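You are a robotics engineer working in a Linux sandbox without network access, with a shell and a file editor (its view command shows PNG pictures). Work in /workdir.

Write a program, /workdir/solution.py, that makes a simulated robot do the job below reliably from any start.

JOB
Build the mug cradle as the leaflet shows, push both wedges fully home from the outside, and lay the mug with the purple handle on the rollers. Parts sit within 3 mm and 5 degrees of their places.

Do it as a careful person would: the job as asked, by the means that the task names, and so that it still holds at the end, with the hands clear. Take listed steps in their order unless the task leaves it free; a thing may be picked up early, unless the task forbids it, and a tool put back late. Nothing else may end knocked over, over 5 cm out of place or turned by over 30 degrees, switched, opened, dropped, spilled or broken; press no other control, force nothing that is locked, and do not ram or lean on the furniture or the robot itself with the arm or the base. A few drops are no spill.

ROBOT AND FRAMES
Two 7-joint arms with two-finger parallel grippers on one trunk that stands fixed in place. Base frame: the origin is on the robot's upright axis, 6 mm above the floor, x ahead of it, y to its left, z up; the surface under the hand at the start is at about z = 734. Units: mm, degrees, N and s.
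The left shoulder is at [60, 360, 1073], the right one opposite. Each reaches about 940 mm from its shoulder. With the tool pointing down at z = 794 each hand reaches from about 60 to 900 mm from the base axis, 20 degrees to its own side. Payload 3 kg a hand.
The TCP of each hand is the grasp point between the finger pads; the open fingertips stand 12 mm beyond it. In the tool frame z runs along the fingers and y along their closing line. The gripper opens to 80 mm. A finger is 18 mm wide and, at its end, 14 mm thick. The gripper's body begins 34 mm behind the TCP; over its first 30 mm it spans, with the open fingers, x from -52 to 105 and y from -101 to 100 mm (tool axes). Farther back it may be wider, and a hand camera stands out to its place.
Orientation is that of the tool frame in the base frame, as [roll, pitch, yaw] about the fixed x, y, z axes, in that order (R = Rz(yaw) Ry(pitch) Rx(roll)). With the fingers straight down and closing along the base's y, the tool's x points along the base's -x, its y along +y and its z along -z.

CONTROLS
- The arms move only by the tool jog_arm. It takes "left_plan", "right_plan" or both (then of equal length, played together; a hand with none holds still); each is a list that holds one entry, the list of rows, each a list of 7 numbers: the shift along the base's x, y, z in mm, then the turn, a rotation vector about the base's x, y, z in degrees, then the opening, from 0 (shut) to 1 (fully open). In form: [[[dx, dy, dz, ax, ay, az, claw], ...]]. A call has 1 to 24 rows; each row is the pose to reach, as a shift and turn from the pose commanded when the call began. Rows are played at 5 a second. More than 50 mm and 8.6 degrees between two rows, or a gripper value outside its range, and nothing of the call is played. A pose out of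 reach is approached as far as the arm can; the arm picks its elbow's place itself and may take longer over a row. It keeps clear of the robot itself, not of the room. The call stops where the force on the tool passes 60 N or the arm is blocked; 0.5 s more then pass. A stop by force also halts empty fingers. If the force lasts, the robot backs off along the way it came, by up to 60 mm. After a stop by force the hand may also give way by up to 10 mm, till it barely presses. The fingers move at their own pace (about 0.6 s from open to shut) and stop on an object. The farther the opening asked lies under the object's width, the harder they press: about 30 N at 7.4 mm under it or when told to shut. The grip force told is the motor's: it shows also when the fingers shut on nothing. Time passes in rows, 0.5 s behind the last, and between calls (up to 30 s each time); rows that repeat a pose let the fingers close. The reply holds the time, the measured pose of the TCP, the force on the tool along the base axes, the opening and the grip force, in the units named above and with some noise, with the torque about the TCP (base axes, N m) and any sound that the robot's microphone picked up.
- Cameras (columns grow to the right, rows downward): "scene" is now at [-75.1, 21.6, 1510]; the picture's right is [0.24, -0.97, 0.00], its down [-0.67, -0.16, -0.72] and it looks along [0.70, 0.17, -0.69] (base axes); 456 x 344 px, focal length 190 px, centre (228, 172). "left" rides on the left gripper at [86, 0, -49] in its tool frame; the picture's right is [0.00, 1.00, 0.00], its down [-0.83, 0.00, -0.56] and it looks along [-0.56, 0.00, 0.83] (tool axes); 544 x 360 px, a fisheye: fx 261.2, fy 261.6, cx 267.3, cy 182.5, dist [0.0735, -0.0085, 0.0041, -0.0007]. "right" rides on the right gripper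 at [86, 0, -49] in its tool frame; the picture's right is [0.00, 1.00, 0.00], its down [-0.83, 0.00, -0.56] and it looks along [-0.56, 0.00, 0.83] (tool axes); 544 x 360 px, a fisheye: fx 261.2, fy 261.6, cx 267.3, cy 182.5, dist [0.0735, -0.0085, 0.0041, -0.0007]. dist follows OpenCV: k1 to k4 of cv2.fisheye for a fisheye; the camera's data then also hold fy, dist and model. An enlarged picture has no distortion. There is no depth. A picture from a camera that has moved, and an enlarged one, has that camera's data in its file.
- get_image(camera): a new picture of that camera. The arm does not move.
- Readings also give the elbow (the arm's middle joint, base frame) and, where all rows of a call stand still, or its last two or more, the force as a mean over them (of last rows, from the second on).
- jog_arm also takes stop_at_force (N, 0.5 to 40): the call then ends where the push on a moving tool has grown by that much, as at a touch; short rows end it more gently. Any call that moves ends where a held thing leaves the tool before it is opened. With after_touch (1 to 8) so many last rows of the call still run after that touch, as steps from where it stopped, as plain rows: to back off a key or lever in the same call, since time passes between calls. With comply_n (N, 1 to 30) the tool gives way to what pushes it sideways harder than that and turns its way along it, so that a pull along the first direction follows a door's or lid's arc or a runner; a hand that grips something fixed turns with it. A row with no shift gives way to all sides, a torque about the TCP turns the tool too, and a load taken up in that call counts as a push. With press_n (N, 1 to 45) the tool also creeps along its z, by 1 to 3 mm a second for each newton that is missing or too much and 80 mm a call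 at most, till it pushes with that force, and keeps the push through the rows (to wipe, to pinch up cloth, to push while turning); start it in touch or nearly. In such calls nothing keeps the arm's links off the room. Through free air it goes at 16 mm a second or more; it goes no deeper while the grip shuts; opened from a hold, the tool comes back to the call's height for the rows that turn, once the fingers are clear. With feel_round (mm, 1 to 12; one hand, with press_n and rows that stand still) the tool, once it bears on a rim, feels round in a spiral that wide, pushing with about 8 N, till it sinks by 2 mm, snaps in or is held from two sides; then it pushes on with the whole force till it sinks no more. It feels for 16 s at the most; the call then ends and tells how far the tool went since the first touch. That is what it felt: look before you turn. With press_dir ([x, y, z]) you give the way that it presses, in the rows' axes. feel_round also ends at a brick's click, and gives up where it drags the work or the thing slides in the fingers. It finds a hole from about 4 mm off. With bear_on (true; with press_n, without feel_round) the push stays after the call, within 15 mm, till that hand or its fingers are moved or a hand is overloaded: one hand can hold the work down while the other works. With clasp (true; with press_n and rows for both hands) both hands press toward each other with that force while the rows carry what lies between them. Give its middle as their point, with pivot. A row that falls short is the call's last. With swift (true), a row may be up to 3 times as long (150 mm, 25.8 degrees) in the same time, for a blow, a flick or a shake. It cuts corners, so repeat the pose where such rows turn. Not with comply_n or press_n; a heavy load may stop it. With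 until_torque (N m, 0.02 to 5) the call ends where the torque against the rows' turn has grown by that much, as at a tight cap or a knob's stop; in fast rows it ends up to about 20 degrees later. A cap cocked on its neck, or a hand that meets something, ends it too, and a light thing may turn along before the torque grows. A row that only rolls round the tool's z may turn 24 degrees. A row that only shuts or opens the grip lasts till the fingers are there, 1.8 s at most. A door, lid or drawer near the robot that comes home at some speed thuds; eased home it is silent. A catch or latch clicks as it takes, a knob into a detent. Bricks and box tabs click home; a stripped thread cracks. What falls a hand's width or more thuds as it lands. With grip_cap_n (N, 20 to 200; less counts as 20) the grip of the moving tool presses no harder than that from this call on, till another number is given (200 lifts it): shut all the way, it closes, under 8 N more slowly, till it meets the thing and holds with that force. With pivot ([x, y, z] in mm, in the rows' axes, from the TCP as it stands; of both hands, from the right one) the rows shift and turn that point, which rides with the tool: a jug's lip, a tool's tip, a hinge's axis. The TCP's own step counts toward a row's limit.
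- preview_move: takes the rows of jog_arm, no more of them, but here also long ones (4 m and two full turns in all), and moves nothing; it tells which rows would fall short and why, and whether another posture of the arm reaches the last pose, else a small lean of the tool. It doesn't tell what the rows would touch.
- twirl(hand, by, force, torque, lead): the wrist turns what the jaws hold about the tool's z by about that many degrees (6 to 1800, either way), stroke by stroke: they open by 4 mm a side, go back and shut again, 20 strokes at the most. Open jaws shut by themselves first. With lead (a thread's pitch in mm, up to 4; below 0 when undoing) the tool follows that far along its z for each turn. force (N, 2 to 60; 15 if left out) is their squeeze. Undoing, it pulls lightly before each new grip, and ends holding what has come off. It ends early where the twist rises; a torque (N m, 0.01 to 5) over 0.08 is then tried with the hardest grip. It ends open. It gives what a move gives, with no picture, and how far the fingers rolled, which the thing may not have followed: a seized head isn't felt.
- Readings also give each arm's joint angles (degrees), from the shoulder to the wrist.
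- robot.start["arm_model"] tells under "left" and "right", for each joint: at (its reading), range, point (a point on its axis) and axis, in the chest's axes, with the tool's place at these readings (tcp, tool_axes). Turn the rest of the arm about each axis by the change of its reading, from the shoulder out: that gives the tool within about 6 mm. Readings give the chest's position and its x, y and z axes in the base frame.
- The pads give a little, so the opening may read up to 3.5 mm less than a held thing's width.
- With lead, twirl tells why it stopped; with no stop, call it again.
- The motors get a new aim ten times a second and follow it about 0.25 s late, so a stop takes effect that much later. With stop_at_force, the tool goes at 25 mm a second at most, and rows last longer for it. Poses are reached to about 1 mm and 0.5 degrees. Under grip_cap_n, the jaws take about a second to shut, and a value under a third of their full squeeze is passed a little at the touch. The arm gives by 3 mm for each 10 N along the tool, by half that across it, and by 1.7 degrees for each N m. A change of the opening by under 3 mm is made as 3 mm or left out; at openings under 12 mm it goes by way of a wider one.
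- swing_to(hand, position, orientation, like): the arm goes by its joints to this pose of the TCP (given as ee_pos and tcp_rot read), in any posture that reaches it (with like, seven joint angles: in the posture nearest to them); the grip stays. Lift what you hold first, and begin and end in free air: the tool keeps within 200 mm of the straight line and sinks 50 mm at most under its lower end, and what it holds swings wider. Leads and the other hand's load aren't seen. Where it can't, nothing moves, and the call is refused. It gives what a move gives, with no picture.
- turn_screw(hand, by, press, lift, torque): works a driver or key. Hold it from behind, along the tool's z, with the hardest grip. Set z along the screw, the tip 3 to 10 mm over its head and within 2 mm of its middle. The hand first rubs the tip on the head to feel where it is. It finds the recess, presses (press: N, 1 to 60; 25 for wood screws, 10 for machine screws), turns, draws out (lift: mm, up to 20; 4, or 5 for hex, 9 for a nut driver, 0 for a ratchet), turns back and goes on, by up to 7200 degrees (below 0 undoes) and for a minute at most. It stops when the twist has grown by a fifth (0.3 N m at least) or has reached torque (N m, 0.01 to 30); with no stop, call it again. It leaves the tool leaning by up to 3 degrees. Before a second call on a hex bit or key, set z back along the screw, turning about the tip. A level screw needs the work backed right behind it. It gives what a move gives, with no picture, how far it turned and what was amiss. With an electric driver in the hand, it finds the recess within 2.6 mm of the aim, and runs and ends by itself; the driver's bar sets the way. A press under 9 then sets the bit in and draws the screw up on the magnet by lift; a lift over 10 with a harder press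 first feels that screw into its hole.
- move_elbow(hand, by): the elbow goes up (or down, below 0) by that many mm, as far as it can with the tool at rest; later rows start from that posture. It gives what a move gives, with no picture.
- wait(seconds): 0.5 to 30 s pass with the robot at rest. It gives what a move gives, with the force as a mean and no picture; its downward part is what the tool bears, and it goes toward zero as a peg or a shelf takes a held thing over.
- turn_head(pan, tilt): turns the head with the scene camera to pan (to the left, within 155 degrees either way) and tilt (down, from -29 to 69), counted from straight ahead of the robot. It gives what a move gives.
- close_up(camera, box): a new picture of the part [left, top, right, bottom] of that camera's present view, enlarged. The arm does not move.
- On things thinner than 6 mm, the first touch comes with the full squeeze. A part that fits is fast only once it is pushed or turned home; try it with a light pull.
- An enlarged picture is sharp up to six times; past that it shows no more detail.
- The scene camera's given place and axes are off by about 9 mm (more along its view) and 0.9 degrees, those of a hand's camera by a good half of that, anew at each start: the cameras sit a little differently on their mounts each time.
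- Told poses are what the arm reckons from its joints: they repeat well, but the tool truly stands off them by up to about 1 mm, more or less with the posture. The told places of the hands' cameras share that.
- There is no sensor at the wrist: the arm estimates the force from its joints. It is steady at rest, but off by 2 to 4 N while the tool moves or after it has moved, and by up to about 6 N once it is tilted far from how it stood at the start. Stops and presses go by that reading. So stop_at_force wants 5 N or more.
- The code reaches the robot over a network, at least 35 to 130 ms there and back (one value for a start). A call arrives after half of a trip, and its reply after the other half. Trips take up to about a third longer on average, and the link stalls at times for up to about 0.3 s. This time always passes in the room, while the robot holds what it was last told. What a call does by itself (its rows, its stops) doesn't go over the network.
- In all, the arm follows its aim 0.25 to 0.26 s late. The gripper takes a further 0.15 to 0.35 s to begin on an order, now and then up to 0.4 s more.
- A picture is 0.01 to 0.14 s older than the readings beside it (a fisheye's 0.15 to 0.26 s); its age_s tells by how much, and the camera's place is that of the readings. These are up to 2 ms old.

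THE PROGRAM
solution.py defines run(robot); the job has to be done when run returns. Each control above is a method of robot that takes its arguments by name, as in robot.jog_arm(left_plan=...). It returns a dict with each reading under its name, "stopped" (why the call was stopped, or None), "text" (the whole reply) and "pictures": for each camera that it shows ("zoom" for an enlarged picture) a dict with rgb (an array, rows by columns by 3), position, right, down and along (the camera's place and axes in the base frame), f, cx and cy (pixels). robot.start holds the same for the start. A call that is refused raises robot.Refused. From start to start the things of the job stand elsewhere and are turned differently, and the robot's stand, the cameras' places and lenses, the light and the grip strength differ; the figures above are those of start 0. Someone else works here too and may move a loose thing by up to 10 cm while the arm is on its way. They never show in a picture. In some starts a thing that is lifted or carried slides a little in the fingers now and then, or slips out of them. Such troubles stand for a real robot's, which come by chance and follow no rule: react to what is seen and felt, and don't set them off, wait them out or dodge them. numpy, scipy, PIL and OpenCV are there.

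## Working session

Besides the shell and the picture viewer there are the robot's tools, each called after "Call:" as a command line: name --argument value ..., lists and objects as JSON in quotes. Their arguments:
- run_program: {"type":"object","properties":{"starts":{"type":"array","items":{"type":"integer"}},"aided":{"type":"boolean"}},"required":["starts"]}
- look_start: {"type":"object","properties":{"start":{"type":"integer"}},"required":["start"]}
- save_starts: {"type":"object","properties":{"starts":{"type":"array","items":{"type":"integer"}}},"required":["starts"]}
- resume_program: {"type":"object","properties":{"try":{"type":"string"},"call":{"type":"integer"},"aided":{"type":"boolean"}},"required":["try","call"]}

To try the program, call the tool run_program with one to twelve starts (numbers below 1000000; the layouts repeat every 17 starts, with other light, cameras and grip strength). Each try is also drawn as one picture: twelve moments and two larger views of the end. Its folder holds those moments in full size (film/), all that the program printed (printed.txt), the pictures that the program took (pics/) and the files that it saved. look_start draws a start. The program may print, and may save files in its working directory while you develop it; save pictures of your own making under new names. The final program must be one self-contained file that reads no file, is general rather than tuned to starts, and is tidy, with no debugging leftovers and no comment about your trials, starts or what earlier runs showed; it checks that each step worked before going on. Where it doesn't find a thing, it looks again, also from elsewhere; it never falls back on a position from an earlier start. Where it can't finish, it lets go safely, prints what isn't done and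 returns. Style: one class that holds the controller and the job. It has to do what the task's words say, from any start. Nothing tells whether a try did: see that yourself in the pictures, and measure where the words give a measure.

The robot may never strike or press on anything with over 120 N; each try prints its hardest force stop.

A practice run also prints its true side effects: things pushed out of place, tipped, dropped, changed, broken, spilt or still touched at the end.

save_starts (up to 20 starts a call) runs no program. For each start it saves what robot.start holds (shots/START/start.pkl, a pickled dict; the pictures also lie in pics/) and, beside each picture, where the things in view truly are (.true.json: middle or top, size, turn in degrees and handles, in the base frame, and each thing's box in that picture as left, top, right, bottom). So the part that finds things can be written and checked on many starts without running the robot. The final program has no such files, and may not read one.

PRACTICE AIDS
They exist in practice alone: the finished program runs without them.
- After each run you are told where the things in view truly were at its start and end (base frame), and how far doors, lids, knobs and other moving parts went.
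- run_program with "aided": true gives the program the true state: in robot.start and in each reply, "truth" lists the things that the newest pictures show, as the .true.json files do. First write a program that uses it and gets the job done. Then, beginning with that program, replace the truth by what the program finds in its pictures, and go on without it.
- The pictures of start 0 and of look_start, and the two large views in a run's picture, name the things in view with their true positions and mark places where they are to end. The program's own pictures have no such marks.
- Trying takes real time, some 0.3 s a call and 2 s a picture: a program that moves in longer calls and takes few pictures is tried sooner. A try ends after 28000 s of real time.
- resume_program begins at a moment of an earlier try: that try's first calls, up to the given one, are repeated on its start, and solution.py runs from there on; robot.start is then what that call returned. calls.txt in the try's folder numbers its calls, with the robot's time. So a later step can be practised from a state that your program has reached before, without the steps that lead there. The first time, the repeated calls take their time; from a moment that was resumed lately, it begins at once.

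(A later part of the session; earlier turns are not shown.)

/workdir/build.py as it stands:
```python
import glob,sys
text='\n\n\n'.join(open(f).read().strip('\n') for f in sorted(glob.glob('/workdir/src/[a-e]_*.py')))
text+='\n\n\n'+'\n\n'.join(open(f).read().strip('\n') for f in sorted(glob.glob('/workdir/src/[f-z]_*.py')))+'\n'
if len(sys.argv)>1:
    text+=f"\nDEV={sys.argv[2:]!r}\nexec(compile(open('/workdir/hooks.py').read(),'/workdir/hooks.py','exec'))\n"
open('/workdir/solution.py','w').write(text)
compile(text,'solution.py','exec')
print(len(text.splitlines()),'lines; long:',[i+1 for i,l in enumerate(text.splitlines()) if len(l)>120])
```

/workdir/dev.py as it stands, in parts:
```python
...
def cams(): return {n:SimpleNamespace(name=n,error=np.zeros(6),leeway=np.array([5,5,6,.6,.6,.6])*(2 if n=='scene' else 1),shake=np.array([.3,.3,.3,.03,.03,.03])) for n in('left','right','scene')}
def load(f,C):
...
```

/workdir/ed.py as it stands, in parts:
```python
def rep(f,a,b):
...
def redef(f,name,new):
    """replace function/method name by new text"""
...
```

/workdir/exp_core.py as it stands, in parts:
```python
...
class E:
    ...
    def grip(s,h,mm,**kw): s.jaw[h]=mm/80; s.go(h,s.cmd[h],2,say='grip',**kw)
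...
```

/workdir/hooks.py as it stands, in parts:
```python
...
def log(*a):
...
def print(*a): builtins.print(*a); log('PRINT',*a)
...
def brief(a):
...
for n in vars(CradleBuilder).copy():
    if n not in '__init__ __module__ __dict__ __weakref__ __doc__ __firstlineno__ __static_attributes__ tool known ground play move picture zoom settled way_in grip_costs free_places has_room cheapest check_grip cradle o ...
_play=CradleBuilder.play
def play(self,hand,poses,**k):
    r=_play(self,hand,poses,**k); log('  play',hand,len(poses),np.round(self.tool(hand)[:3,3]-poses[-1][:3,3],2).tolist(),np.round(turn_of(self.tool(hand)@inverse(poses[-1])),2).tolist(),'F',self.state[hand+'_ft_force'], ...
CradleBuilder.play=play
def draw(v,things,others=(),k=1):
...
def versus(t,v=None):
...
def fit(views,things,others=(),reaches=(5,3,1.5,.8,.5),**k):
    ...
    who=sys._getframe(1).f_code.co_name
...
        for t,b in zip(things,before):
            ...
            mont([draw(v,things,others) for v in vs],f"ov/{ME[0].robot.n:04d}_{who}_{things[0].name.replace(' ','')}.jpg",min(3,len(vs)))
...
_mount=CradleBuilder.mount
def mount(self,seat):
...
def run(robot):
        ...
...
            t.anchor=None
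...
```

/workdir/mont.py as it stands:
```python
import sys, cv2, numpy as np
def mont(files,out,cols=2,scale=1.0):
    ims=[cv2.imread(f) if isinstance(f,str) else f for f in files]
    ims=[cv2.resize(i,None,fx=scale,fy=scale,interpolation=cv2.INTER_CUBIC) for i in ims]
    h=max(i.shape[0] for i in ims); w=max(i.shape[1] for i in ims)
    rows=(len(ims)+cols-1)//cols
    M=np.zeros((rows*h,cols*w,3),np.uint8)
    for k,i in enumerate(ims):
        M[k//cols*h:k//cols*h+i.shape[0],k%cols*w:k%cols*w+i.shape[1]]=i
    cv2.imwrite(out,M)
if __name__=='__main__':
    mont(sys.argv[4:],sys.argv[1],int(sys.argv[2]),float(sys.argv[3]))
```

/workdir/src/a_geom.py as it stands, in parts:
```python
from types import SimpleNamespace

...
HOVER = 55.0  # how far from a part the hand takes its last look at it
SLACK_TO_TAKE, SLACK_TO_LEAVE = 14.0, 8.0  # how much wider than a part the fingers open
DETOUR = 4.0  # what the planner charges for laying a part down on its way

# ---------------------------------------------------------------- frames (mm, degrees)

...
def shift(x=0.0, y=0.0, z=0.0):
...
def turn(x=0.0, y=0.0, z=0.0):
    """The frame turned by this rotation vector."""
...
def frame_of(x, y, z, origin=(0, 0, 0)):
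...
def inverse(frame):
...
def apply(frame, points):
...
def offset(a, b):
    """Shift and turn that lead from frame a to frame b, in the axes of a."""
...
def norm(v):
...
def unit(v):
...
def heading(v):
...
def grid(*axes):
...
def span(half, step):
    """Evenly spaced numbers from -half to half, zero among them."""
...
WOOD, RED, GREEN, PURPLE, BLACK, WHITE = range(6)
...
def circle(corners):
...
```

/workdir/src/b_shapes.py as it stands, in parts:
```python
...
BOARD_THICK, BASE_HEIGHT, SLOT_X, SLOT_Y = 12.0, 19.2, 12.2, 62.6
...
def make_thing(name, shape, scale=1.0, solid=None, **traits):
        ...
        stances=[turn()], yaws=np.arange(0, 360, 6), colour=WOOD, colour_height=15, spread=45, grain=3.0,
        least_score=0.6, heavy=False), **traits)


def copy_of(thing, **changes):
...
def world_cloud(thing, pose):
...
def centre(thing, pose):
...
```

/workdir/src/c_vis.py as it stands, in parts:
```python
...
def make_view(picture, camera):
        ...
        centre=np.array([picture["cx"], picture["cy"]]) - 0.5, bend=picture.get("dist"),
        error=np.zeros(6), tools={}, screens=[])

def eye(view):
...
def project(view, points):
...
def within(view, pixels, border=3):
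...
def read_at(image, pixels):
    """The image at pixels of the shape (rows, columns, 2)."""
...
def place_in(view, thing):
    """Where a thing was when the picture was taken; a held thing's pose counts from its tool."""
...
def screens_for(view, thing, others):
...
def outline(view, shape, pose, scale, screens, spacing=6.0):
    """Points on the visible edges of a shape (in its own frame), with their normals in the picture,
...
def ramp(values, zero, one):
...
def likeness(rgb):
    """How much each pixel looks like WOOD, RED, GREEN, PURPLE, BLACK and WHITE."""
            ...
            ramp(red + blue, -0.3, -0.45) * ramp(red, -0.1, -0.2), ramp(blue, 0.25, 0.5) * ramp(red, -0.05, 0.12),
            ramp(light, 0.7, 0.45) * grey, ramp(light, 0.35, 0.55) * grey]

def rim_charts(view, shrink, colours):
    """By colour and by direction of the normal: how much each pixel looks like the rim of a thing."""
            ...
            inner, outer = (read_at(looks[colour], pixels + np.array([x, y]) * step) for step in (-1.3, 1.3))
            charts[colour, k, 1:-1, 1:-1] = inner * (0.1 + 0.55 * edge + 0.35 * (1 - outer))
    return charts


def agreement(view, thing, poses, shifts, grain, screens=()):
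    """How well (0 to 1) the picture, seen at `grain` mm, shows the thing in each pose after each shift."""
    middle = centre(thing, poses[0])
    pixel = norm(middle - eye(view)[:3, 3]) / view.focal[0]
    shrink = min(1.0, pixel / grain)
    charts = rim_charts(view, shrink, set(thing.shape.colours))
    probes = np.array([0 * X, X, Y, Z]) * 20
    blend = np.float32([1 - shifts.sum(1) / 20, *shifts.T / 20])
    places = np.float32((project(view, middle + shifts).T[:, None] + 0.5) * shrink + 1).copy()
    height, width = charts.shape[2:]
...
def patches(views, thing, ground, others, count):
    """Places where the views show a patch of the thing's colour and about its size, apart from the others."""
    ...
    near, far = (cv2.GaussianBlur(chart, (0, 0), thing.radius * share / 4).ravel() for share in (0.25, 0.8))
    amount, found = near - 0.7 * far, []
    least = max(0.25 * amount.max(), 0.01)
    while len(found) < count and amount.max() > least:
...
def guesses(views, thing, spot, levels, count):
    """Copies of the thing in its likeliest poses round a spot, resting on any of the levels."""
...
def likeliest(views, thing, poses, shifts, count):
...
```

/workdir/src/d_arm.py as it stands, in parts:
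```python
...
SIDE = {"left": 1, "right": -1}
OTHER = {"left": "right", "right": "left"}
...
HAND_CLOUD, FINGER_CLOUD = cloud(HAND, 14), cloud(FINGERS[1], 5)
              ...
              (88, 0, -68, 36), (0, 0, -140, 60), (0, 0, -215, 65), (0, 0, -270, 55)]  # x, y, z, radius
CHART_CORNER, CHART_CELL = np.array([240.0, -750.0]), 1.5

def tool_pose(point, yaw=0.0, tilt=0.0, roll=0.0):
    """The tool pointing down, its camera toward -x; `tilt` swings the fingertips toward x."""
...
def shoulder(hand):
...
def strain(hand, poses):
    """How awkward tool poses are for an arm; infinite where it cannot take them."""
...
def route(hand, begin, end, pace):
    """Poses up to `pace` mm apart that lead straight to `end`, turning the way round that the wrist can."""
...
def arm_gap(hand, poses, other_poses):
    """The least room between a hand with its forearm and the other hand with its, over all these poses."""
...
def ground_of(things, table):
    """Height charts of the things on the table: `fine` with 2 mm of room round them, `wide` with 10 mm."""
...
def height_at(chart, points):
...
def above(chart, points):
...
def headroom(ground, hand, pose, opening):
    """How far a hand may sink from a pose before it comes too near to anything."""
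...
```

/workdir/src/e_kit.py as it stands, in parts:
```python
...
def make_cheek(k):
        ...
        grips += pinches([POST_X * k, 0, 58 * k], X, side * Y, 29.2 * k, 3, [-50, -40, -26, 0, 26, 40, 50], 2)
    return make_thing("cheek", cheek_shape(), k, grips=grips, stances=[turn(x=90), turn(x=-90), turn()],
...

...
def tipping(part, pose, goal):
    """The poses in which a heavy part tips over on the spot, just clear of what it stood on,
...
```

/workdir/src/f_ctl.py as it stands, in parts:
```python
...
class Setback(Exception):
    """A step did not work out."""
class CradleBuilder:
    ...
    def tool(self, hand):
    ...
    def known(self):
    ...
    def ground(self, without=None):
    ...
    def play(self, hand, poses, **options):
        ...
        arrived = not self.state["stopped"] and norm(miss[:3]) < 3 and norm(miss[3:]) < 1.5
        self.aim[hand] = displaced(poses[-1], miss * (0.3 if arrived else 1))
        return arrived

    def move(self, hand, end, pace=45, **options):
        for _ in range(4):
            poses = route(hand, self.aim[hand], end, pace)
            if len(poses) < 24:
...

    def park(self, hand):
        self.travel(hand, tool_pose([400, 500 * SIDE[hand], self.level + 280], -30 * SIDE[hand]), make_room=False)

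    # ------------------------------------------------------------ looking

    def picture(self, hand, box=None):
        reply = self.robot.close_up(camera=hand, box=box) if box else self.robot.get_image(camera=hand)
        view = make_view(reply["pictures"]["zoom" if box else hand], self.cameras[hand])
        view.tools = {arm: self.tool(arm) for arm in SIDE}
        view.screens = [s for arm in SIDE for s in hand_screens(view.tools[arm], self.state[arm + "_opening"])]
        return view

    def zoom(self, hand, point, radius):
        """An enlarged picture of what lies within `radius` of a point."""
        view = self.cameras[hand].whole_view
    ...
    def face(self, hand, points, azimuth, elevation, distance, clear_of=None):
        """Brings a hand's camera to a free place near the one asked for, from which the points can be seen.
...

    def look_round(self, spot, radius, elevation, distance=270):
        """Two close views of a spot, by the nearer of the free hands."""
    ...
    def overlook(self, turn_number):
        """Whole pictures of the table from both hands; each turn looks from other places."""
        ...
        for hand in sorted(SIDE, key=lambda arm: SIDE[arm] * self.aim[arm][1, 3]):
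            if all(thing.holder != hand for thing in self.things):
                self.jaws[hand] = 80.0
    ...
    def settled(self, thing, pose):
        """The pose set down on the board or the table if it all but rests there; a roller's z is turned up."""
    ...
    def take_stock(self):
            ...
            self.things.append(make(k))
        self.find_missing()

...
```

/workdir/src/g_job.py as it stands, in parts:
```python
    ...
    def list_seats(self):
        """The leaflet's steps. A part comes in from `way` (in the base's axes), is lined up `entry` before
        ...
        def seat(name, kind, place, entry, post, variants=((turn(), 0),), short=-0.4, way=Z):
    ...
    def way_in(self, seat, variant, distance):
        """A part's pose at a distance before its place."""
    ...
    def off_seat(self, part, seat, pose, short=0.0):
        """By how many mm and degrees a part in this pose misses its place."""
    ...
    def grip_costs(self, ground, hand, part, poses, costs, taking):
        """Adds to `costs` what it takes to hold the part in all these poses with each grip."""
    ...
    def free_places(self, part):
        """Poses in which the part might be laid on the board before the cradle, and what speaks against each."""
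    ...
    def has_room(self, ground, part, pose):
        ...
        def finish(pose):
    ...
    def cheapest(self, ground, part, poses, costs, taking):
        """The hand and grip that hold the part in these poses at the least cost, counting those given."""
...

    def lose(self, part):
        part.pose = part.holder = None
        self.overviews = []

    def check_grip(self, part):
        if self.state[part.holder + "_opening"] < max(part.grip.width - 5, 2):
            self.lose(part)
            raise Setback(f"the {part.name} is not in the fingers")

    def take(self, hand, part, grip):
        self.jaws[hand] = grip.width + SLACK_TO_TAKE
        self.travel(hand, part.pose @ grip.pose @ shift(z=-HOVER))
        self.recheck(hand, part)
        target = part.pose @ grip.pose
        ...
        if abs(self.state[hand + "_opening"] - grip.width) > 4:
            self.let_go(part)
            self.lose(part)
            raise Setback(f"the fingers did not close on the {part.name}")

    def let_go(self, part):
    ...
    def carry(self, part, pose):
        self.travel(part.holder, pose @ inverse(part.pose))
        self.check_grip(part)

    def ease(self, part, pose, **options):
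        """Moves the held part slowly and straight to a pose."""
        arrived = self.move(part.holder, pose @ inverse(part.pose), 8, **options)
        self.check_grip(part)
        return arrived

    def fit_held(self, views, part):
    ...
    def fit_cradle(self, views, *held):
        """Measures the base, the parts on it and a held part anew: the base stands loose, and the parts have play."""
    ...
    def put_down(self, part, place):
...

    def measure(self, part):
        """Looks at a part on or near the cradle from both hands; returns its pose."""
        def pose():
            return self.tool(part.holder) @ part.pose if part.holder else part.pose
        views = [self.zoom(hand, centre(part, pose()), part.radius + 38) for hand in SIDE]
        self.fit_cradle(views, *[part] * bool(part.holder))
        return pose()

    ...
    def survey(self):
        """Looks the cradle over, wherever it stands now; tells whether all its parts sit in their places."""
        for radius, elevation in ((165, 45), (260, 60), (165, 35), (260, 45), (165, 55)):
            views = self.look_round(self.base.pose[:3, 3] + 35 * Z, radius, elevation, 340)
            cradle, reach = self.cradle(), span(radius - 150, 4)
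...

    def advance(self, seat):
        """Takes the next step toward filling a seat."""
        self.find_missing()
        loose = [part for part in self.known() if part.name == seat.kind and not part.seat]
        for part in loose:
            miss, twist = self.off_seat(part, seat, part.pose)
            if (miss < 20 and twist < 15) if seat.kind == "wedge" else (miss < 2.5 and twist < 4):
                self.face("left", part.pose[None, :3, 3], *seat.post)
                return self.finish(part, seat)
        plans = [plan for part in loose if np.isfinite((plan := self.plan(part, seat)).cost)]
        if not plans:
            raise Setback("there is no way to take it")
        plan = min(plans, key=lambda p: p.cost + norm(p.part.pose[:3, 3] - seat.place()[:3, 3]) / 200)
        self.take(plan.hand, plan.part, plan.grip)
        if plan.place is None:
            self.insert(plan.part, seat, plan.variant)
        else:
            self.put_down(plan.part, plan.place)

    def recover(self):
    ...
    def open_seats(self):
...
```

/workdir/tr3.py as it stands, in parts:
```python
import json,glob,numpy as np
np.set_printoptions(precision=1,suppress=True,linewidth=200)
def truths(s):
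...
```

Call:
resume_program --try "019_start10" --call 201

```text
start 10: the program ran to its end; ended at 324 s after 14 calls; force stops 0; side effects: none; picture: runs/021_start10/film.png
truly, at the start (base frame, mm): cradle cheek middle [830.0, 249.0, 824.0], turned -89.0 degrees; rubber roller middle [878.0, -128.0, 775.0], turned -172.0 degrees; locking wedge middle [601.0, 221.0, 763.0], turned -37.0 degrees; cradle cheek middle [831.0, 190.0, 824.0], turned -89.0 degrees; rubber roller middle [840.0, -182.0, 774.0], turned 1.0 degrees; locking wedge middle [597.0, 88.0, 757.0], turned -99.0 degrees; hand rest middle [680.0, 26.0, 766.0], turned -87.0 degrees; blank mug with a purple handle middle [846.0, 378.0, 806.0], turned 68.0 degrees; slotted block middle [845.0, 219.0, 766.0], turned -89.0 degrees; roller rest middle [840.0, -155.0, 762.0], turned -89.0 degrees; cradle parts board middle [780.0, 27.0, 753.0], turned -89.0 degrees; cradle base middle [816.0, 27.0, 768.0], turned -89.0 degrees
truly, at the end (base frame, mm): cradle cheek middle [814.0, 91.0, 826.0], turned -90.0 degrees; rubber roller middle [801.0, 27.0, 796.0], turned 91.0 degrees; locking wedge middle [601.0, 221.0, 763.0], turned -38.0 degrees; cradle cheek middle [815.0, -36.0, 826.0], turned -89.0 degrees; rubber roller middle [857.0, 28.0, 796.0], turned 91.0 degrees; locking wedge middle [597.0, 88.0, 757.0], turned -99.0 degrees; hand rest middle [759.0, 27.0, 867.0], turned -90.0 degrees; blank mug with a purple handle middle [846.0, 378.0, 806.0], turned 68.0 degrees
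parked 289.0 [26.4, -42.8, -46.0, 151.7, -32.7, 64.9, -25.6] [-69.0, -489.8, 1343.9] [399.8, -499.9, 1038.3]
elbow 290.4 [3.0, -33.0, -24.7, 153.0, -15.5, 58.3, -39.8] [-47.0, -399.8, 1379.0] [399.7, -499.8, 1039.0]
swing 291.8 [-19.6, -30.2, -2.7, 153.5, -1.6, 56.6, -51.0] [-24.2, -334.1, 1387.9] [399.5, -499.7, 1038.9]
(-5, 65, 380) 299.5 [16.6, 38.9, 24.3, 69.3, -17.9, 72.7, 46.0] [297.0, -254.1, 1272.0] [687.8, 37.6, 1044.5]
(80, 50, 310) 302.8 [3.3, 54.6, 35.1, 46.4, -25.7, 83.5, -52.4] [352.9, -295.1, 1200.7] [794.3, -96.2, 1038.0]
(25, 38, 330) 304.5 [-17.3, 53.4, 44.6, 72.8, -14.9, 56.9, -66.5] [353.0, -390.0, 1214.0] [801.5, -144.0, 956.1]
(85, 26, 330) 304.5 [-17.3, 53.4, 44.6, 72.8, -14.9, 56.9, -66.5] [353.0, -390.0, 1214.0] [801.5, -144.0, 956.1]
(20, 18, 300) 306.0 [-6.8, 65.9, 43.2, 48.4, -17.0, 70.3, -76.5] [377.1, -341.0, 1146.9] [828.6, -119.3, 939.3]
parked 309.5 [-60.1, -36.8, 36.2, 152.3, 24.0, 61.0, -72.0] [34.1, -217.9, 1365.9] [399.9, -499.6, 1038.7]
(-5, 65, 380) 313.6 [-111.3, -53.3, 117.4, 67.1, 44.8, 80.9, 18.4] [228.1, -129.3, 1231.1] [688.4, 38.1, 1044.5]
(80, 50, 310) 316.9 [-140.4, -58.6, 130.9, 45.0, 42.9, 87.6, -72.7] [329.1, -218.0, 1190.9] [794.2, -95.5, 1037.9]
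(25, 38, 330) 318.6 [-141.1, -53.2, 136.0, 69.6, 60.5, 72.0, -97.7] [320.0, -223.0, 1215.0] [801.1, -144.4, 955.7]
(85, 26, 330) 318.6 [-141.1, -53.2, 136.0, 69.6, 60.5, 72.0, -97.7] [320.0, -223.0, 1215.0] [801.1, -144.4, 955.7]
(20, 18, 300) 320.0 [-149.2, -67.0, 134.3, 44.9, 65.1, 82.7, -98.6] [360.1, -250.0, 1143.1] [828.3, -119.4, 938.9]
parked 323.5 [-83.1, -53.0, 55.0, 150.1, 43.4, 73.0, -87.9] [100.1, -129.8, 1300.9] [400.1, -499.3, 1038.7]
```

```bash
cd /workdir; cat > off.py <<'EOF'
from dev import *
def builder(ck):
    me=CradleBuilder.__new__(CradleBuilder); vars(me).update(pickle.load(open('/workdir/runs/'+ck,'rb')),overviews=[])
    me.seats=seats=me.list_seats()
    makers={'cheek':make_cheek,'roller':make_roller,'hand rest':make_rest,'wedge':make_wedge,'mug':make_mug}
    for t in me.things:
        if t.name in makers: vars(t).update({k:v for k,v in vars(makers[t.name](t.scale)).items() if k not in('pose','seat','holder')})
        for s in seats:
            if s.name==t.seat: t.seat=s; s.part=t
    return me
def last(run): return run+'/'+sorted((os.path.basename(f) for f in glob.glob(f'/workdir/runs/{run}/ck*.pkl')),key=lambda f:int(f[2:-4]))[-1]
EOF
cat > t3.py <<'EOF'
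from off import *
me=builder(last('019_start13')); seat=me.open_seats()[0]; print(seat.name)
part=[t for t in me.things if t.name=='roller' and not t.seat][0]; g=me.ground(part)
res=[]
for hand in SIDE:
  for v,c in seat.variants:
    for i,gr in enumerate(part.grips):
        T=[me.way_in(seat,v,d)@gr.pose for d in (seat.entry+25,seat.entry,seat.short+2)]
        s=strain(hand,np.array(T)).mean()
        if np.isfinite(s):
            f=FINGER_CLOUD+[0,(gr.width+8)/2,0]; P=T[2]
            res.append((headroom(g,hand,P,gr.width+8),hand,i,P[:3,2].round(2).tolist(),P[:3,0].round(1).tolist(),above(g.fine,apply(P,np.r_[f,f*[1,-1,1]])),above(g.wide,apply(P,HAND_CLOUD)),above(g.fine,apply(P,HAND_CLOUD))))
for r in sorted(res,key=lambda r:-r[0])[:8]: print(r)
me=builder(last('019_start14')); seat=me.open_seats()[0]; print(seat.name)
part=[t for t in me.things if t.name=='wedge' and not t.seat][0]; g=me.ground(part); res=[]
print(part.pose, me.base.pose[:3,3],[t.pose[:3,3] for t in me.things if 'block' in t.name])
for hand in SIDE:
    for i,gr in enumerate(part.grips):
        P=part.pose@gr.pose
        if np.isfinite(strain(hand,P)):
            f=FINGER_CLOUD+[0,(gr.width+14)/2,0]; f2=FINGER_CLOUD+[0,(gr.width+4)/2,0]
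            res.append((headroom(g,hand,P,gr.width+14),hand,i,above(g.fine,apply(P,np.r_[f,f*[1,-1,1]])),above(g.fine,apply(P,np.r_[f2,f2*[1,-1,1]])),above(g.wide,apply(P,HAND_CLOUD))))
for r in sorted(res,key=lambda r:-r[0])[:8]: print(r)
EOF
python3 t3.py | sed 's/np.float..//g' | sed -E 's/([0-9]\.[0-9]{2})[0-9]+/\1/g'
```

```text
Traceback (most recent call last):
  File "/workdir/t3.py", line 1, in <module>
    from off import *
  File "/workdir/off.py", line 1, in <module>
    from dev import *
  File "/workdir/dev.py", line 2, in <module>
    for f in sorted(glob.glob('/workdir/src/[a-z]_*.py')): exec(compile(open(f).read(),f,'exec'))
                                                                ~~~~~~~^^^^^^^^^^^^^^^^^^^^^^^^^
  File "/workdir/src/g_job.py", line 3
    def list_seats(self):
IndentationError: unexpected indent
```

```bash
cd /workdir; python3 - <<'EOF'
from ed import *
rep('dev.py',"for f in sorted(glob.glob('/workdir/src/[a-z]_*.py')): exec(compile(open(f).read(),f,'exec'))","""_t='\\n'.join(open(f).read() for f in sorted(glob.glob('/workdir/src/[a-z]_*.py'))); open('/tmp/all.py','w').write(_t); exec(compile(_t,'/tmp/all.py','exec'))""")
EOF
python3 t3.py | sed 's/np.float..//g' | sed -E 's/([0-9]\.[0-9]{2})[0-9]+/\1/g'
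```

```text
front roller
((18.36), 'left', 79, [0.06, -0.25, -0.97], [-0.1, 1.0, -0.3], (18.76), (23.06), (27.72))
((18.36), 'left', 119, [0.03, 0.0, -1.0], [-0.1, 1.0, 0.0], (18.76), (37.69), (38.16))
((18.36), 'left', 161, [0.03, 0.0, -1.0], [-0.1, 1.0, 0.0], (18.76), (22.04), (38.16))
((18.36), 'left', 201, [0.01, 0.26, -0.97], [-0.1, 1.0, 0.3], (18.76), (33.21), (33.68))
((18.36), 'left', 8, [0.01, 0.26, -0.97], [-0.1, 1.0, 0.3], (18.76), (33.21), (33.68))
((18.36), 'left', 48, [0.03, 0.0, -1.0], [-0.1, 1.0, 0.0], (18.76), (22.04), (38.16))
((18.36), 'left', 90, [0.03, 0.0, -1.0], [-0.1, 1.0, 0.0], (18.76), (37.69), (38.16))
((18.36), 'left', 130, [0.06, -0.25, -0.97], [-0.1, 1.0, -0.3], (18.76), (23.06), (27.72))
left wedge
[[  0.98   0.17  -0.   731.98]
 [ -0.17   0.98   0.   156.67]
 [  0.    -0.     1.   745.62]
 [  0.     0.     0.     1.  ]] [747.1   28.88 764.79] [array([777.29, 229.09, 745.77])]
((-3.93), 'left', 65, (4.98), (-0.75), (-0.43))
((-7.21), 'left', 67, (6.95), (0.92), (-3.71))
((-10.96), 'left', 63, (2.73), (-2.43), (-7.46))
((-17.10), 'left', 69, (10.47), (10.48), (-13.60))
((-17.10), 'left', 45, (10.47), (10.48), (-13.60))
((-20.68), 'left', 61, (-0.44), (-2.29), (-17.18))
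((-21.46), 'left', 44, (10.47), (10.48), (-17.96))
((-26.79), 'left', 68, (10.47), (10.48), (-23.29))
```

```bash
cd /workdir; ls runs/019_start4/pics | head -30 | tr '\n' ' '; cat > t4.py <<'EOF'
from off import *
fs=sorted(f for f in glob.glob('runs/019_start4/pics/*.png') if 'zoom' not in f and 'scene' not in f)[2:6]
ims=[]
for f in fs:
    im=cv2.imread(f); L=likeness(cv2.GaussianBlur(np.float32(im[:,:,::-1]),(0,0),.8))
    ims+=[im[::-1,::-1],np.uint8(np.dstack([L[BLACK]]*3)*255)[::-1,::-1]]
mont(ims[:6],'pics/m.png',2)
me=builder(last('019_start13')); seat=me.open_seats()[0]; print(seat.name)
part=[t for t in me.things if t.name=='roller' and not t.seat][0]; g=me.ground(part);res=[]
for hand in SIDE:
    for i,gr in enumerate(part.grips):
        P=part.pose@gr.pose
        if np.isfinite(strain(hand,P)):
            f=FINGER_CLOUD+[0,(gr.width+14)/2,0]; H=apply(P,HAND_CLOUD)
            res.append((headroom(g,hand,P,gr.width+14),headroom(g,hand,P@shift(z=-HOVER),gr.width+14),hand,i,P[:3,2].round(2).tolist(),above(g.fine,apply(P,np.r_[f,f*[1,-1,1]])),above(g.fine,H),HAND_CLOUD[(H[:,2]-height_at(g.wide,H)).argmin()].round().tolist()))
for r in sorted(res,key=lambda r:-r[0])[:6]: print(r)
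EOF
python3 t4.py| sed 's/np.float..//g' | sed -E 's/([0-9]\.[0-9]{2})[0-9]+/\1/g'
```

```text
000_left.json 000_left.png 000_right.json 000_right.png 000_scene.json 000_scene.png 002_right.json 002_right.png 004_left.json 004_left.png 005_zoom.json 005_zoom.png 007_zoom.json 007_zoom.png 009_zoom.json 009_zoom.png 010_left.json 010_left.png 013_zoom.json 013_zoom.png 014_left.json 014_left.png 016_zoom.json 016_zoom.png 017_zoom.json 017_zoom.png 018_zoom.json 018_zoom.png 022_zoom.json 022_zoom.png front roller
((-47.21), (-20.58), 'right', 72, [0.48, 0.23, -0.85], (3.16), (-5.80), [20.0, 101.0, -58.0])
((-47.21), (-20.58), 'right', 73, [0.48, 0.23, -0.85], (3.16), (-5.80), [-20.0, -101.0, -58.0])
((-52.11), (-38.55), 'right', 112, [0.69, 0.21, -0.7], (3.07), (-48.61), [20.0, 101.0, -70.0])
((-52.11), (-38.55), 'right', 113, [0.69, 0.21, -0.7], (3.07), (-48.61), [-20.0, -101.0, -70.0])
((-67.24), (-20.50), 'right', 30, [0.48, 0.23, -0.85], (3.24), (-53.68), [20.0, 101.0, -34.0])
((-67.24), (-20.50), 'right', 31, [0.48, 0.23, -0.85], (3.24), (-53.68), [-20.0, -101.0, -34.0])
```

View /workdir/pics/m.png

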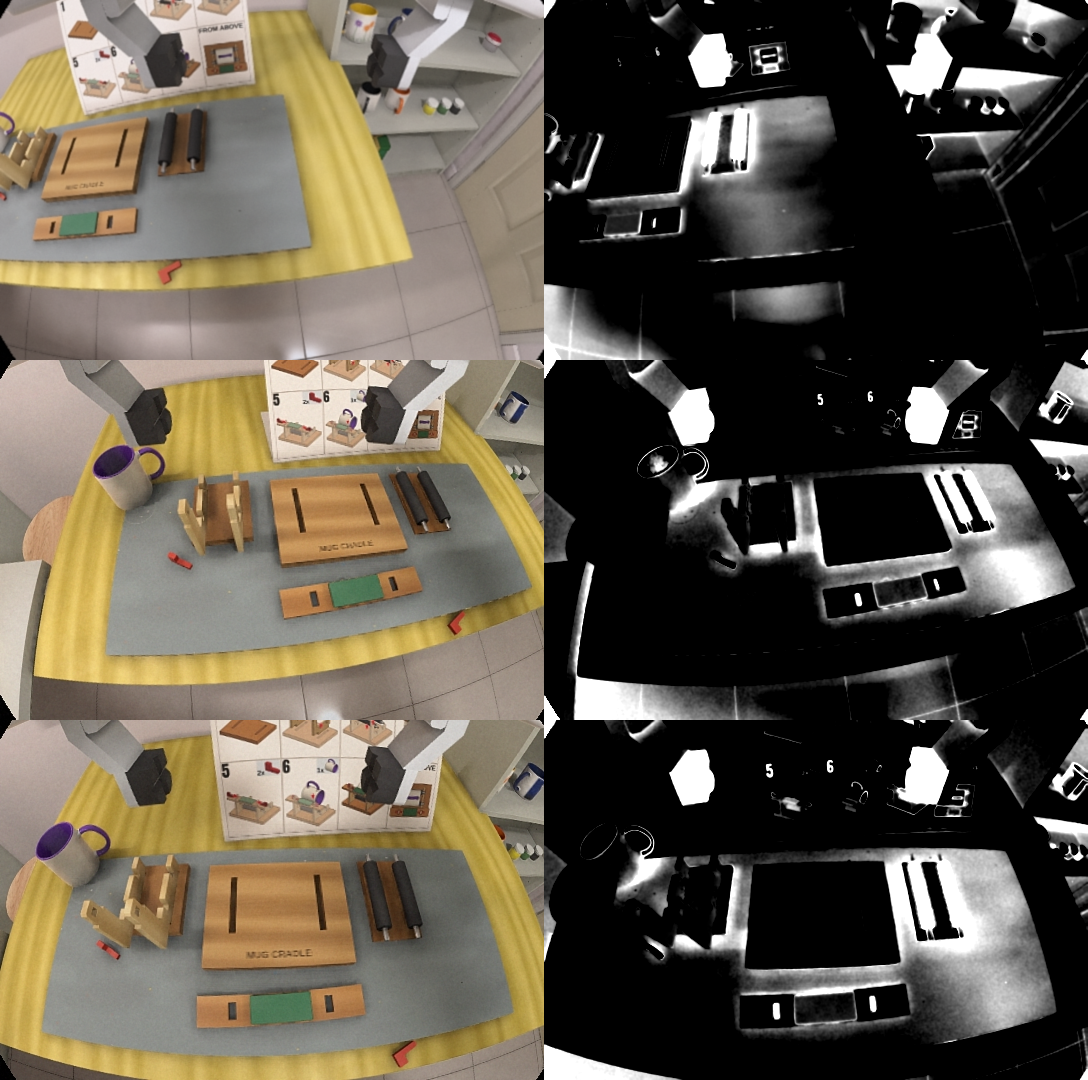

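```bash
cd /workdir; cat > t4.py <<'EOF'
from off import *
import json
from tr3 import truths
def stats(v,T):
    light=v.rgb.max(-1); ref=np.percentile(light[::3,::3],85)+1; R=[];B=[]
    for t in T:
        if t['name']=='rubber roller':
            a=np.radians(t['yaw']); P=np.array(t['centre'])+np.outer(span(40,10),[np.cos(a),np.sin(a),0]); px=project(v,P); ok=within(v,px)
            if ok.sum()>5: R.append(np.median(read_at(cv2.erode(light,np.ones((3,3))),px[ok][:,None]))/ref)
        if t['name']=='roller rest':
            P=np.array(t['centre'])+grid([-100,-50,0],[-80,-120],[-4]); px=project(v,P); ok=within(v,px)
            if ok.sum()>1: B.append(np.median(read_at(light,px[ok][:,None]))/ref)
    return (np.mean(R),np.mean(B),ref) if R and B else None
for tag in('over','roll'):
    o=[]
    for f in sorted(glob.glob(f'runs/014*/v*{tag}.pkl')):
        v=load(f,cams()); s=stats(v,v.truth)
        if s and v.camera.name=='right': o.append(s)
    o=np.array(o); print(tag,'roller',np.sort(o[:,0]),'\nboard',np.sort(o[:,1]),'\nratio',np.sort(o[:,0]/o[:,1]))
EOF
python3 t4.py 2>&1 | sed 's/precision=1//' ; sed -i 's/^np.set_printoptions.*//' tr3.py; python3 t4.py
```

```text
over roller [0.2 0.2 0.2 0.2 0.2 0.2 0.3 0.3 0.3 0.3 0.3 0.4] 
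board [0.6 0.6 0.6 0.7 0.7 0.7 0.7 0.7 0.8 0.8 0.8 0.9] 
ratio [0.2 0.3 0.3 0.3 0.3 0.3 0.3 0.3 0.4 0.4 0.4 0.5]
roll roller [0.2 0.2 0.2 0.2 0.2 0.2 0.2 0.3 0.3 0.3 0.3 0.3 0.3 0.3 0.3 0.3 0.3 0.3 0.3 0.3 0.3 0.4 0.4 0.4] 
board [0.6 0.6 0.6 0.7 0.7 0.7 0.7 0.7 0.7 0.7 0.7 0.7 0.8 0.8 0.8 0.8 0.8 0.8 0.9 0.9 0.9 0.9 0.9 1. ] 
ratio [0.2 0.3 0.3 0.3 0.3 0.3 0.3 0.3 0.3 0.3 0.4 0.4 0.4 0.4 0.4 0.4 0.4 0.4 0.4 0.5 0.5 0.5 0.5 0.5]
over roller [0.18 0.2  0.2  0.21 0.22 0.24 0.27 0.27 0.29 0.31 0.32 0.35] 
board [0.59 0.63 0.63 0.68 0.68 0.73 0.74 0.75 0.79 0.8  0.8  0.9 ] 
ratio [0.24 0.29 0.3  0.34 0.34 0.34 0.34 0.35 0.37 0.39 0.44 0.47]
roll roller [0.19 0.19 0.22 0.23 0.24 0.24 0.24 0.25 0.25 0.27 0.28 0.29 0.3  0.31 0.32 0.32 0.32 0.32 0.32 0.32 0.34 0.35 0.36 0.37] 
board [0.61 0.63 0.63 0.67 0.69 0.71 0.71 0.71 0.72 0.72 0.73 0.75 0.77 0.78 0.78 0.83 0.83 0.84 0.85 0.86 0.87 0.89 0.9  0.97] 
ratio [0.24 0.27 0.28 0.3  0.32 0.32 0.33 0.33 0.34 0.35 0.35 0.37 0.38 0.38 0.4  0.42 0.42 0.43 0.44 0.46 0.46 0.46 0.46 0.46]
```

```bash
cd /workdir; df -h . | tail -1; python3 - <<'EOF'
from ed import *
# ---- perception
rep('c','ramp(light, 0.7, 0.45) * grey','ramp(light, 0.56, 0.3) * grey')
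rep('c','tools={}, screens=[])','tools={}, screens=[], explained=np.zeros((0, 2)), charts={})')
rep('c','''(0.1 + 0.55 * edge + 0.35 * (1 - outer))
    return charts
''','''(0.1 + 0.55 * edge + 0.35 * (1 - outer))
    columns, rows = np.int32((view.explained[:, None] + 0.5) * shrink + 1 + circle(4) * 0.7).reshape(-1, 2).T
    charts[:, :, rows, columns] = np.minimum(charts[:, :, rows, columns], 0.3)
    return charts


def explain(view, things):
    """Marks the outlines of known things, so that a search does not take them for something else."""
    for thing in things:
        pose = place_in(view, thing)
        points = outline(view, thing.shape, pose, thing.scale, screens_for(view, thing, things), 3.0)[0]
        view.explained = np.concatenate([view.explained, project(view, apply(pose, points * thing.scale))])
''')
rep('c','''    shrink = min(1.0, pixel / grain)
    charts = rim_charts(view, shrink, set(thing.shape.colours))
''','''    shrink = min(1.0, 1.25 ** round(np.log(pixel / grain) / np.log(1.25)))
    key = shrink, frozenset(thing.shape.colours)
    if key not in view.charts:
        view.charts[key] = rim_charts(view, *key)
    charts = view.charts[key]
''')
rep('c','''def judge(''','''def tilted_guess(views, guess):
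    """The likeliest of the tilts and depths that would make a guess look much the same in the first view."""
    middle, aside = centre(guess, guess.pose), span(guess.grain, guess.grain)
    poses = [shift(*middle) @ turn(*tilt) @ shift(*-middle) @ guess.pose
             for tilt in grid(span(30, 10), span(30, 10), span(5, 5))]
    depths = np.outer(np.arange(-4, 13) * guess.grain, unit(eye(views[0])[:3, 3] - middle))
    return likeliest(views, guess, poses, (depths[:, None] + grid(aside, aside, [0])).reshape(-1, 3), 1)[0]


def search(views, thing, spot, ground, others):
    """A copy of the thing in the pose round a spot that the views bear out best. The first is from above."""
    def fitted(guess):
        fit(views, [guess], others, (2 * thing.grain, 3, 1.5, 0.8, 0.5))
        judge(views, guess, others)
        if any(norm(centre(guess, guess.pose) - twin) < 8 for twin in twins):
            guess.score = 0
        return guess

    twins = [centre(other, other.pose) for other in others if other.name == thing.name and not other.holder]
    for view in views:
        explain(view, [other for other in others if thing.colour in other.shape.colours])
    around = height_at(ground.fine, spot + grid(*[span(thing.radius + thing.spread / 2, 3)] * 2, [0]))
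    levels = [level for level, count in zip(*np.unique(np.round(around), return_counts=True))
              if count > len(around) / 12]
    found = [fitted(guess) for guess in guesses(views, thing, spot, [*levels, *np.add(levels, 5)], 8)]
    if max(guess.support for guess in found) < 0.85:
        found += [fitted(tilted_guess(views, guess)) for guess in guesses(views[:1], thing, spot, levels, 6)]
    return fitted(max(found, key=lambda guess: guess.score))


def judge(''')
redef('f','look_round','''
    def look_round(self, spot, radius, swing=0):
        """Views of a spot by the nearer of the free hands: one from above and two from the sides."""
        hand = min((arm for arm in SIDE if not self.load(arm)), key=lambda arm: norm(spot - shoulder(arm)))
        ahead, views = swing - SIDE[hand] * heading(spot - shoulder(hand)), []
        for azimuth, elevation in ((0, 78), (-35, 45), (45, 45)):
            self.face(hand, spot + np.c_[circle(8) * min(radius / 3, 40), np.zeros(8)], ahead + azimuth, elevation,
                      max(270, 1.6 * radius))
            views.append(self.zoom(hand, spot, radius))
        return views
''')
redef('f','examine','''
    def examine(self, thing, spot, swing=0):
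        """Searches for the thing round a spot from close by; tells whether it is there."""
        views = self.look_round(spot, thing.radius + thing.spread + 8, swing)
        best = search(views, thing, spot, self.ground(), self.known())
        if best.score > thing.least_score:
            thing.pose = self.settled(thing, best.pose)
        return thing.pose is not None
''')
redef('f','find','''
    def find(self, thing):
        """Looks for a thing where it last was, then all over the table, and again from other places."""
        for turn_number, swing in enumerate((0, 25, -25)):
            if thing.last_seen is not None and self.examine(thing, thing.last_seen, swing):
                return
            if turn_number or not self.overviews:
                self.overlook(turn_number)
            for spot in patches(self.overviews, thing, self.ground(), self.known(), 2 + turn_number):
                if self.examine(thing, spot, swing):
                    return
        raise Setback(f"the {thing.name} is nowhere to be seen")
''')
rep('c','''    amount, found = near - 0.7 * far, []
''','''    off_board = cv2.distanceTransform(np.uint8(points[:, 2] < points[:, 2].min() + 1).reshape(chart.shape),
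                                      cv2.DIST_L2, 3).ravel() * 4
    amount, found = (near - 0.7 * far) / (1 + (off_board / 80) ** 2), []
''')
rep('b','least_score=0.6, heavy=False)','least_score=0.6, heavy=False, last_seen=None)')
rep('f','if all(thing.holder != hand for thing in self.things):','if not self.load(hand):')
# ---- moving
redef('f','ground','''
    def load(self, hand):
        return next((thing for thing in self.things if thing.holder == hand), None)

    def pose_of(self, thing):
        return self.tool(thing.holder) @ thing.pose if thing.holder else thing.pose

    def ground(self, *without, seat=None):
        """Height charts of what is on the table: as it is now, or as it will be when it is a seat's turn."""
        earlier = list(takewhile(lambda s: s is not seat, self.open_seats())) if seat else []
        samples, gone = {thing.name: thing for thing in self.things}, {s.kind for s in earlier}
        staying = [t for t in self.known()
                   if not t.holder and (t.seat or t.name not in gone) and all(t is not w for w in without)]
        return ground_of(staying + [copy_of(samples[s.kind], pose=s.place()) for s in earlier],
                         self.level - BOARD_THICK)
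''')
rep('a','from types import','from itertools import takewhile\nfrom types import')
rep('f','''(0.3 if arrived else 1))
''','''(0.3 if arrived else 1))
        for part in self.things:
            if part.holder and self.state[part.holder + "_opening"] < max(part.grip.width - 5, 2):
                self.lose(part)
                raise Setback(f"the {part.name} has slipped out of the fingers")
''')
redef('g','check_grip','')
rep('g','''        self.travel(part.holder, pose @ inverse(part.pose))
        self.check_grip(part)
''','''        if not self.travel(part.holder, pose @ inverse(part.pose)):
            part.grip.cost += 3
            raise Setback(f"the {part.holder} hand does not get there")
''')
rep('g','''        arrived = self.move(part.holder, pose @ inverse(part.pose), 8, **options)
        self.check_grip(part)
        return arrived
''','''        return self.move(part.holder, pose @ inverse(part.pose), 8, **options)
''')
redef('f','travel','''
    def fly(self, hand, end, make_room=True):
        """Takes a hand, with what it holds, up, over everything and down to a pose."""
        ground, load, path = self.ground(), self.load(hand), [self.aim[hand], *route(hand, self.aim[hand], end, 12)]
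        level = max(pose[2, 3] + 18 - min(headroom(ground, hand, pose, self.state[hand + "_opening"]),
                                          above(ground.wide, world_cloud(load, pose @ load.pose)) if load else np.inf)
                    for pose in path)
        up, over = (shift(z=max(0, level - pose[2, 3])) @ pose for pose in (self.aim[hand], end))
        if make_room and arm_gap(hand, [up, *route(hand, up, over, 25), end], [self.aim[OTHER[hand]]]) < 10:
            self.park(OTHER[hand])
        arrived = True
        for stop in (up, over, end):
            if norm(offset(self.aim[hand], stop)) > 1.5:
                arrived = self.move(hand, stop, 25 if load else 45)
                if self.state["stopped"]:
                    raise Setback(f"the {hand} hand was stopped on its way")
        return arrived

    def travel(self, hand, end):
        """Flies a hand to a pose. An empty one whose arm has wound itself up comes again by way of its park."""
        arrived = self.fly(hand, end)
        if not self.load(hand) and abs(self.state[hand + "_joint angles"][2]) > (75 if arrived else 35):
            self.park(hand)
            arrived = self.fly(hand, end)
        return arrived
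''')
redef('f','park','''
    def park(self, hand):
        """Takes a hand out of the way, and sets its elbow upright. A loaded hand stays over the board."""
        if self.load(hand):
            spot = apply(self.board.pose, [-120, 300 * SIDE[hand], 170])
            self.fly(hand, frame_of(*self.aim[hand][:3, :3].T, spot), make_room=False)
            return
        self.fly(hand, tool_pose([420, 500 * SIDE[hand], self.level + 280], -30 * SIDE[hand]), make_room=False)
        if abs(self.state[hand + "_joint angles"][2]) > 8:
            with suppress(self.robot.Refused):
                self.state = self.robot.swing_to(hand=hand, position=self.state[hand + "_ee_pos"],
                                                 orientation=self.state[hand + "_tcp_rot"], like=PARK_POSTURE)
                self.aim[hand] = self.tool(hand)
''')
rep('a','from itertools import','from contextlib import suppress\nfrom itertools import')
rep('d','CHART_CORNER, CHART_CELL =','PARK_POSTURE = [-17, -27, 0, 150, 0, 57, -50]\nCHART_CORNER, CHART_CELL =')
redef('g','lose','''
    def lose(self, part):
        """Forgets a part's pose, but not where to look for it first."""
        part.last_seen = centre(part, self.pose_of(part))
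        part.pose = part.holder = None
        part.last_seen[2] = height_at(self.ground().fine, part.last_seen[None])[0] + part.colour_height
        self.overviews = []
''')
rep('g','''        self.let_go(part)
        self.find(part, centre(part, part.pose))
''','''        self.let_go(part)
        self.lose(part)
''')
rep('g','''        self.travel(hand, part.pose @ grip.pose @ shift(z=-HOVER))
''','''        if not self.travel(hand, part.pose @ grip.pose @ shift(z=-HOVER)):
            grip.cost += 3
            raise Setback(f"the {hand} hand does not get to the {part.name}")
''')
redef('g','measure','''
    def measure(self, part):
        """Looks at a part on or near the cradle from both hands; returns its pose."""
        views = [self.zoom(hand, centre(part, self.pose_of(part)), part.radius + 38) for hand in SIDE]
        self.fit_cradle(views, *[part] * bool(part.holder))
        return self.pose_of(part)
''')
rep('g','''for radius, elevation in ((165, 45), (260, 60), (165, 35), (260, 45), (165, 55)):''','''for radius, swing in ((165, 0), (260, 0), (165, 25), (260, -25)):''')
rep('g','35 * Z, radius, elevation, 340)','35 * Z, radius, swing)')
redef('g','plan','''
    def take_costs(self, ground, part):
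        own = np.array([grip.cost for grip in part.grips])
        return {hand: self.grip_costs(ground, hand, part, [part.pose], own, True) for hand in SIDE}

    def can_take(self, ground, part):
        return np.isfinite(list(self.take_costs(ground, part).values())).any()

    def plan(self, part, seat, away_from=None):
        """The best way to take the part toward its seat: with one grip all the way, or else to a place
        on the board, if possible one from which one grip will do. With `away_from` it has to be such
        a place, well away from that point."""
        now, then = self.ground(part), self.ground(part, seat=seat)
        own, grips = (np.array([getattr(grip, key) for grip in part.grips]) for key in ("cost", "pose"))
        ways = [([self.way_in(seat, variant, distance) for distance in (seat.entry, seat.short + 2)], cost)
                for variant, cost in seat.variants]
        give = {hand: np.array([self.grip_costs(then, hand, part, way, own + cost, False) for way, cost in ways])
                for hand in SIDE}
        take, best_give = self.take_costs(now, part), {hand: give[hand].min(0) for hand in SIDE}

        def direct(pose):
            tips = tipping(part, pose, seat.place())[3::3]
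            if any(above(then.fine, world_cloud(part, tip)) < 0 for tip in tips):
                return SimpleNamespace(cost=np.inf)
            plan = self.cheapest(then, part, [pose, *tips], best_give, True)
            return copy_of(plan, place=None, variant=seat.variants[give[plan.hand][:, plan.index].argmin()][0])

        def least(costs):
            totals = [strain(hand, places[:, None] @ grips[np.isfinite(c)]) + c[np.isfinite(c)]
                      for hand, c in costs.items()]
            return np.concatenate(totals, 1).min(1, initial=np.inf)

        best = direct(part.pose) if away_from is None else SimpleNamespace(cost=np.inf)
        if best.cost > DETOUR:
            places, extra = self.free_places(part)
            if away_from is not None:
                extra += np.where(norm(places[:, :3, 3] - away_from) < 200, np.inf, 0)
            bounds = DETOUR + extra + least(take) + np.minimum(least(best_give), DEAD_END)
            for i in np.argsort(bounds)[:1500]:
                if bounds[i] >= best.cost - 0.3:
                    break
                if self.has_room(now, part, places[i]) and self.has_room(then, part, places[i]):
                    plan = self.cheapest(now, part, [places[i]], take, False)
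                    if np.isfinite(plan.cost):
                        plan.cost += DETOUR + extra[i] + min(direct(places[i]).cost, DEAD_END)
                        best = min(best, plan, key=lambda option: option.cost)
        return best

    def plans(self, seat):
        """Lists of plans, the most pressing first: for parts that the growing cradle would shut in,
        for the seat's own parts, and for parts that stand in the way of those."""
        last = {s.kind: s for s in self.open_seats()}
        loose = [part for part in self.known() if part.name in last and not part.seat]
        own = [part for part in loose if part.name == seat.kind]
        yield [self.plan(part, seat if part.name == seat.kind else last[part.name]) for part in loose
               if not self.can_take(self.ground(part, seat=last[part.name]), part)]
        yield [self.plan(part, seat) for part in own]
        yield [self.plan(other, last[other.name], part.pose[:3, 3]) for part in own for other in loose
               if other is not part and self.can_take(self.ground(part, other), part)]
''')
rep('a','''DETOUR = 4.0  # what the planner charges for laying a part down on its way
''','''DETOUR = 4.0  # what the planner charges for laying a part down on its way
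DEAD_END = 20.0  # and for a place from which it will have to be laid down once more
''')
redef('g','advance','''
    def advance(self, seat):
        """Takes the next step toward filling a seat."""
        self.find_missing(seat.kind)
        for part in self.known():
            if part.name == seat.kind and not part.seat:
                miss, twist = self.off_seat(part, seat, part.pose)
                if (miss < 20 and twist < 15) if seat.kind == "wedge" else (miss < 2.5 and twist < 4):
                    self.face("left", part.pose[None, :3, 3], *seat.post)
                    return self.finish(part, seat)
        for plans in self.plans(seat):
            if plans := [plan for plan in plans if np.isfinite(plan.cost)]:
                plan = min(plans, key=lambda p: p.cost + norm(p.part.pose[:3, 3] - seat.place()[:3, 3]) / 200)
                self.take(plan.hand, plan.part, plan.grip)
                if plan.place is None:
                    return self.insert(plan.part, seat, plan.variant)
                return self.put_down(plan.part, plan.place)
        raise Setback("there is no way to take it")
''')
redef('f','find_missing','''
    def find_missing(self, needed=None):
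        """Looks for all that is missing. Parts that are not needed yet may come to light later."""
        for thing in self.things:
            if thing.pose is None:
                with suppress(*[Setback] * (thing.name != needed)):
                    self.find(thing)
''')
rep('e','lays=[(turn(), 0), (turn(x=90), 1), (turn(x=-90), 1)], spread=54)','lays=[(turn(), 0), (turn(x=90), 1), (turn(x=-90), 1)], spread=120, grain=4.0)')
rep('e','stances=[turn(x=90), turn(x=-90), turn()]','stances=[turn(x=lean) for lean in span(90, 30)]')
rep('hooks.py','check_grip cradle','load pose_of fly take_costs can_take plans cradle')
rep('hooks.py',"    if reaches[-1]==.5 or who=='calibrate':","    if who=='fitted' or who=='survey': return\n    if reaches[-1]==.5 or who=='calibrate':")
rep('hooks.py',"""_judge=judge
def judge(views,thing,others):
    _judge(views,thing,others); log('  judge',f'{thing.score:.2f}',brief(thing.pose)) if thing.score>thing.least_score-.05 else None
""","""_search=search
def slim(v): return copy_of(v,rgb=np.uint8(v.rgb.round().clip(0,255)),contrast=None,charts={},explained=np.zeros((0,2)),camera=copy_of(v.camera,whole_view=None))
def search(views,thing,spot,ground,others):
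    t=time.process_time(); b=_search(views,thing,spot,ground,others); log(' search',f'{b.score:.2f}',versus(b),f'cpu {time.process_time()-t:.0f}')
    os.makedirs('ov',exist_ok=True); n=f"ov/{ME[0].robot.n:04d}_search_{thing.name.replace(' ','')}"
    mont([draw(v,[b],others) for v in views],n+'.jpg',3)
    pickle.dump(dict(views=[slim(v) for v in views],name=thing.name,k=thing.scale,spot=spot,level=ME[0].level,truth=ME[0].robot.truth,others=[copy_of(o,seat=None,grips=None,grip=None) for o in others]),open(n+'.pkl','wb'))
    return b
""")
rep('hooks.py',"'open',self.state[hand+'_opening'])","'open',self.state[hand+'_opening'],'j',np.int32(self.state[hand+'_joint angles'][:3]))")
rep('hooks.py',"t.anchor=None","t.anchor=t.last_seen=None")
EOF
python3 build.py dev; cat > t3.py <<'EOF'
from off import *
for run in ('019_start13','019_start14','019_start10'):
  for f in sorted((os.path.basename(f) for f in glob.glob(f'/workdir/runs/{run}/ck*.pkl')),key=lambda f:int(f[2:-4]))[:3]:
    me=builder(run+'/'+f); seat=me.open_seats()[0]; t=time.time()
    for k,pl in enumerate(me.plans(seat)):
        print(run,seat.name,k,[(p.part.name,p.hand,round(p.cost,1),None if p.place is None else p.place[:3,3].round().tolist()) if np.isfinite(p.cost) else None for p in pl],round(time.time()-t,1))
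        if any(np.isfinite(p.cost) for p in pl): break
EOF
python3 t3.py | sed 's/np.float..//g'
```

```text
/dev/vda        252G  3.2G   79G   4% /
1526 lines; long: [932, 938, 1350]
019_start13 right cheek 0 [('hand rest', 'left', (4.1), [679.0, 120.0, 753.0]), ('roller', 'right', (6.9), [698.0, -79.0, 765.0])] 0.5
019_start13 left cheek 0 [('hand rest', 'left', (4.1), [679.0, 120.0, 753.0]), None] 0.5
019_start13 rear roller 0 [('hand rest', 'left', (4.1), [679.0, 120.0, 753.0]), None] 0.3
019_start14 right cheek 0 [None] 0.3
019_start14 right cheek 1 [('cheek', 'left', (0.4), None), ('cheek', 'left', (0.5), None)] 0.3
019_start14 left cheek 0 [('wedge', 'left', (7.0), [573.0, -87.0, 746.0])] 0.3
019_start14 rear roller 0 [('wedge', 'left', (6.3), [568.0, -47.0, 746.0])] 0.2
019_start10 right cheek 0 [] 0.2
019_start10 right cheek 1 [('cheek', 'left', (0.8), None), ('cheek', 'left', (0.8), None)] 0.2
019_start10 left cheek 0 [] 0.1
019_start10 left cheek 1 [('cheek', 'left', (0.4), None)] 0.2
019_start10 rear roller 0 [] 0.1
019_start10 rear roller 1 [None, ('roller', 'right', (6.8), [640.0, -135.0, 770.0])] 0.4
```

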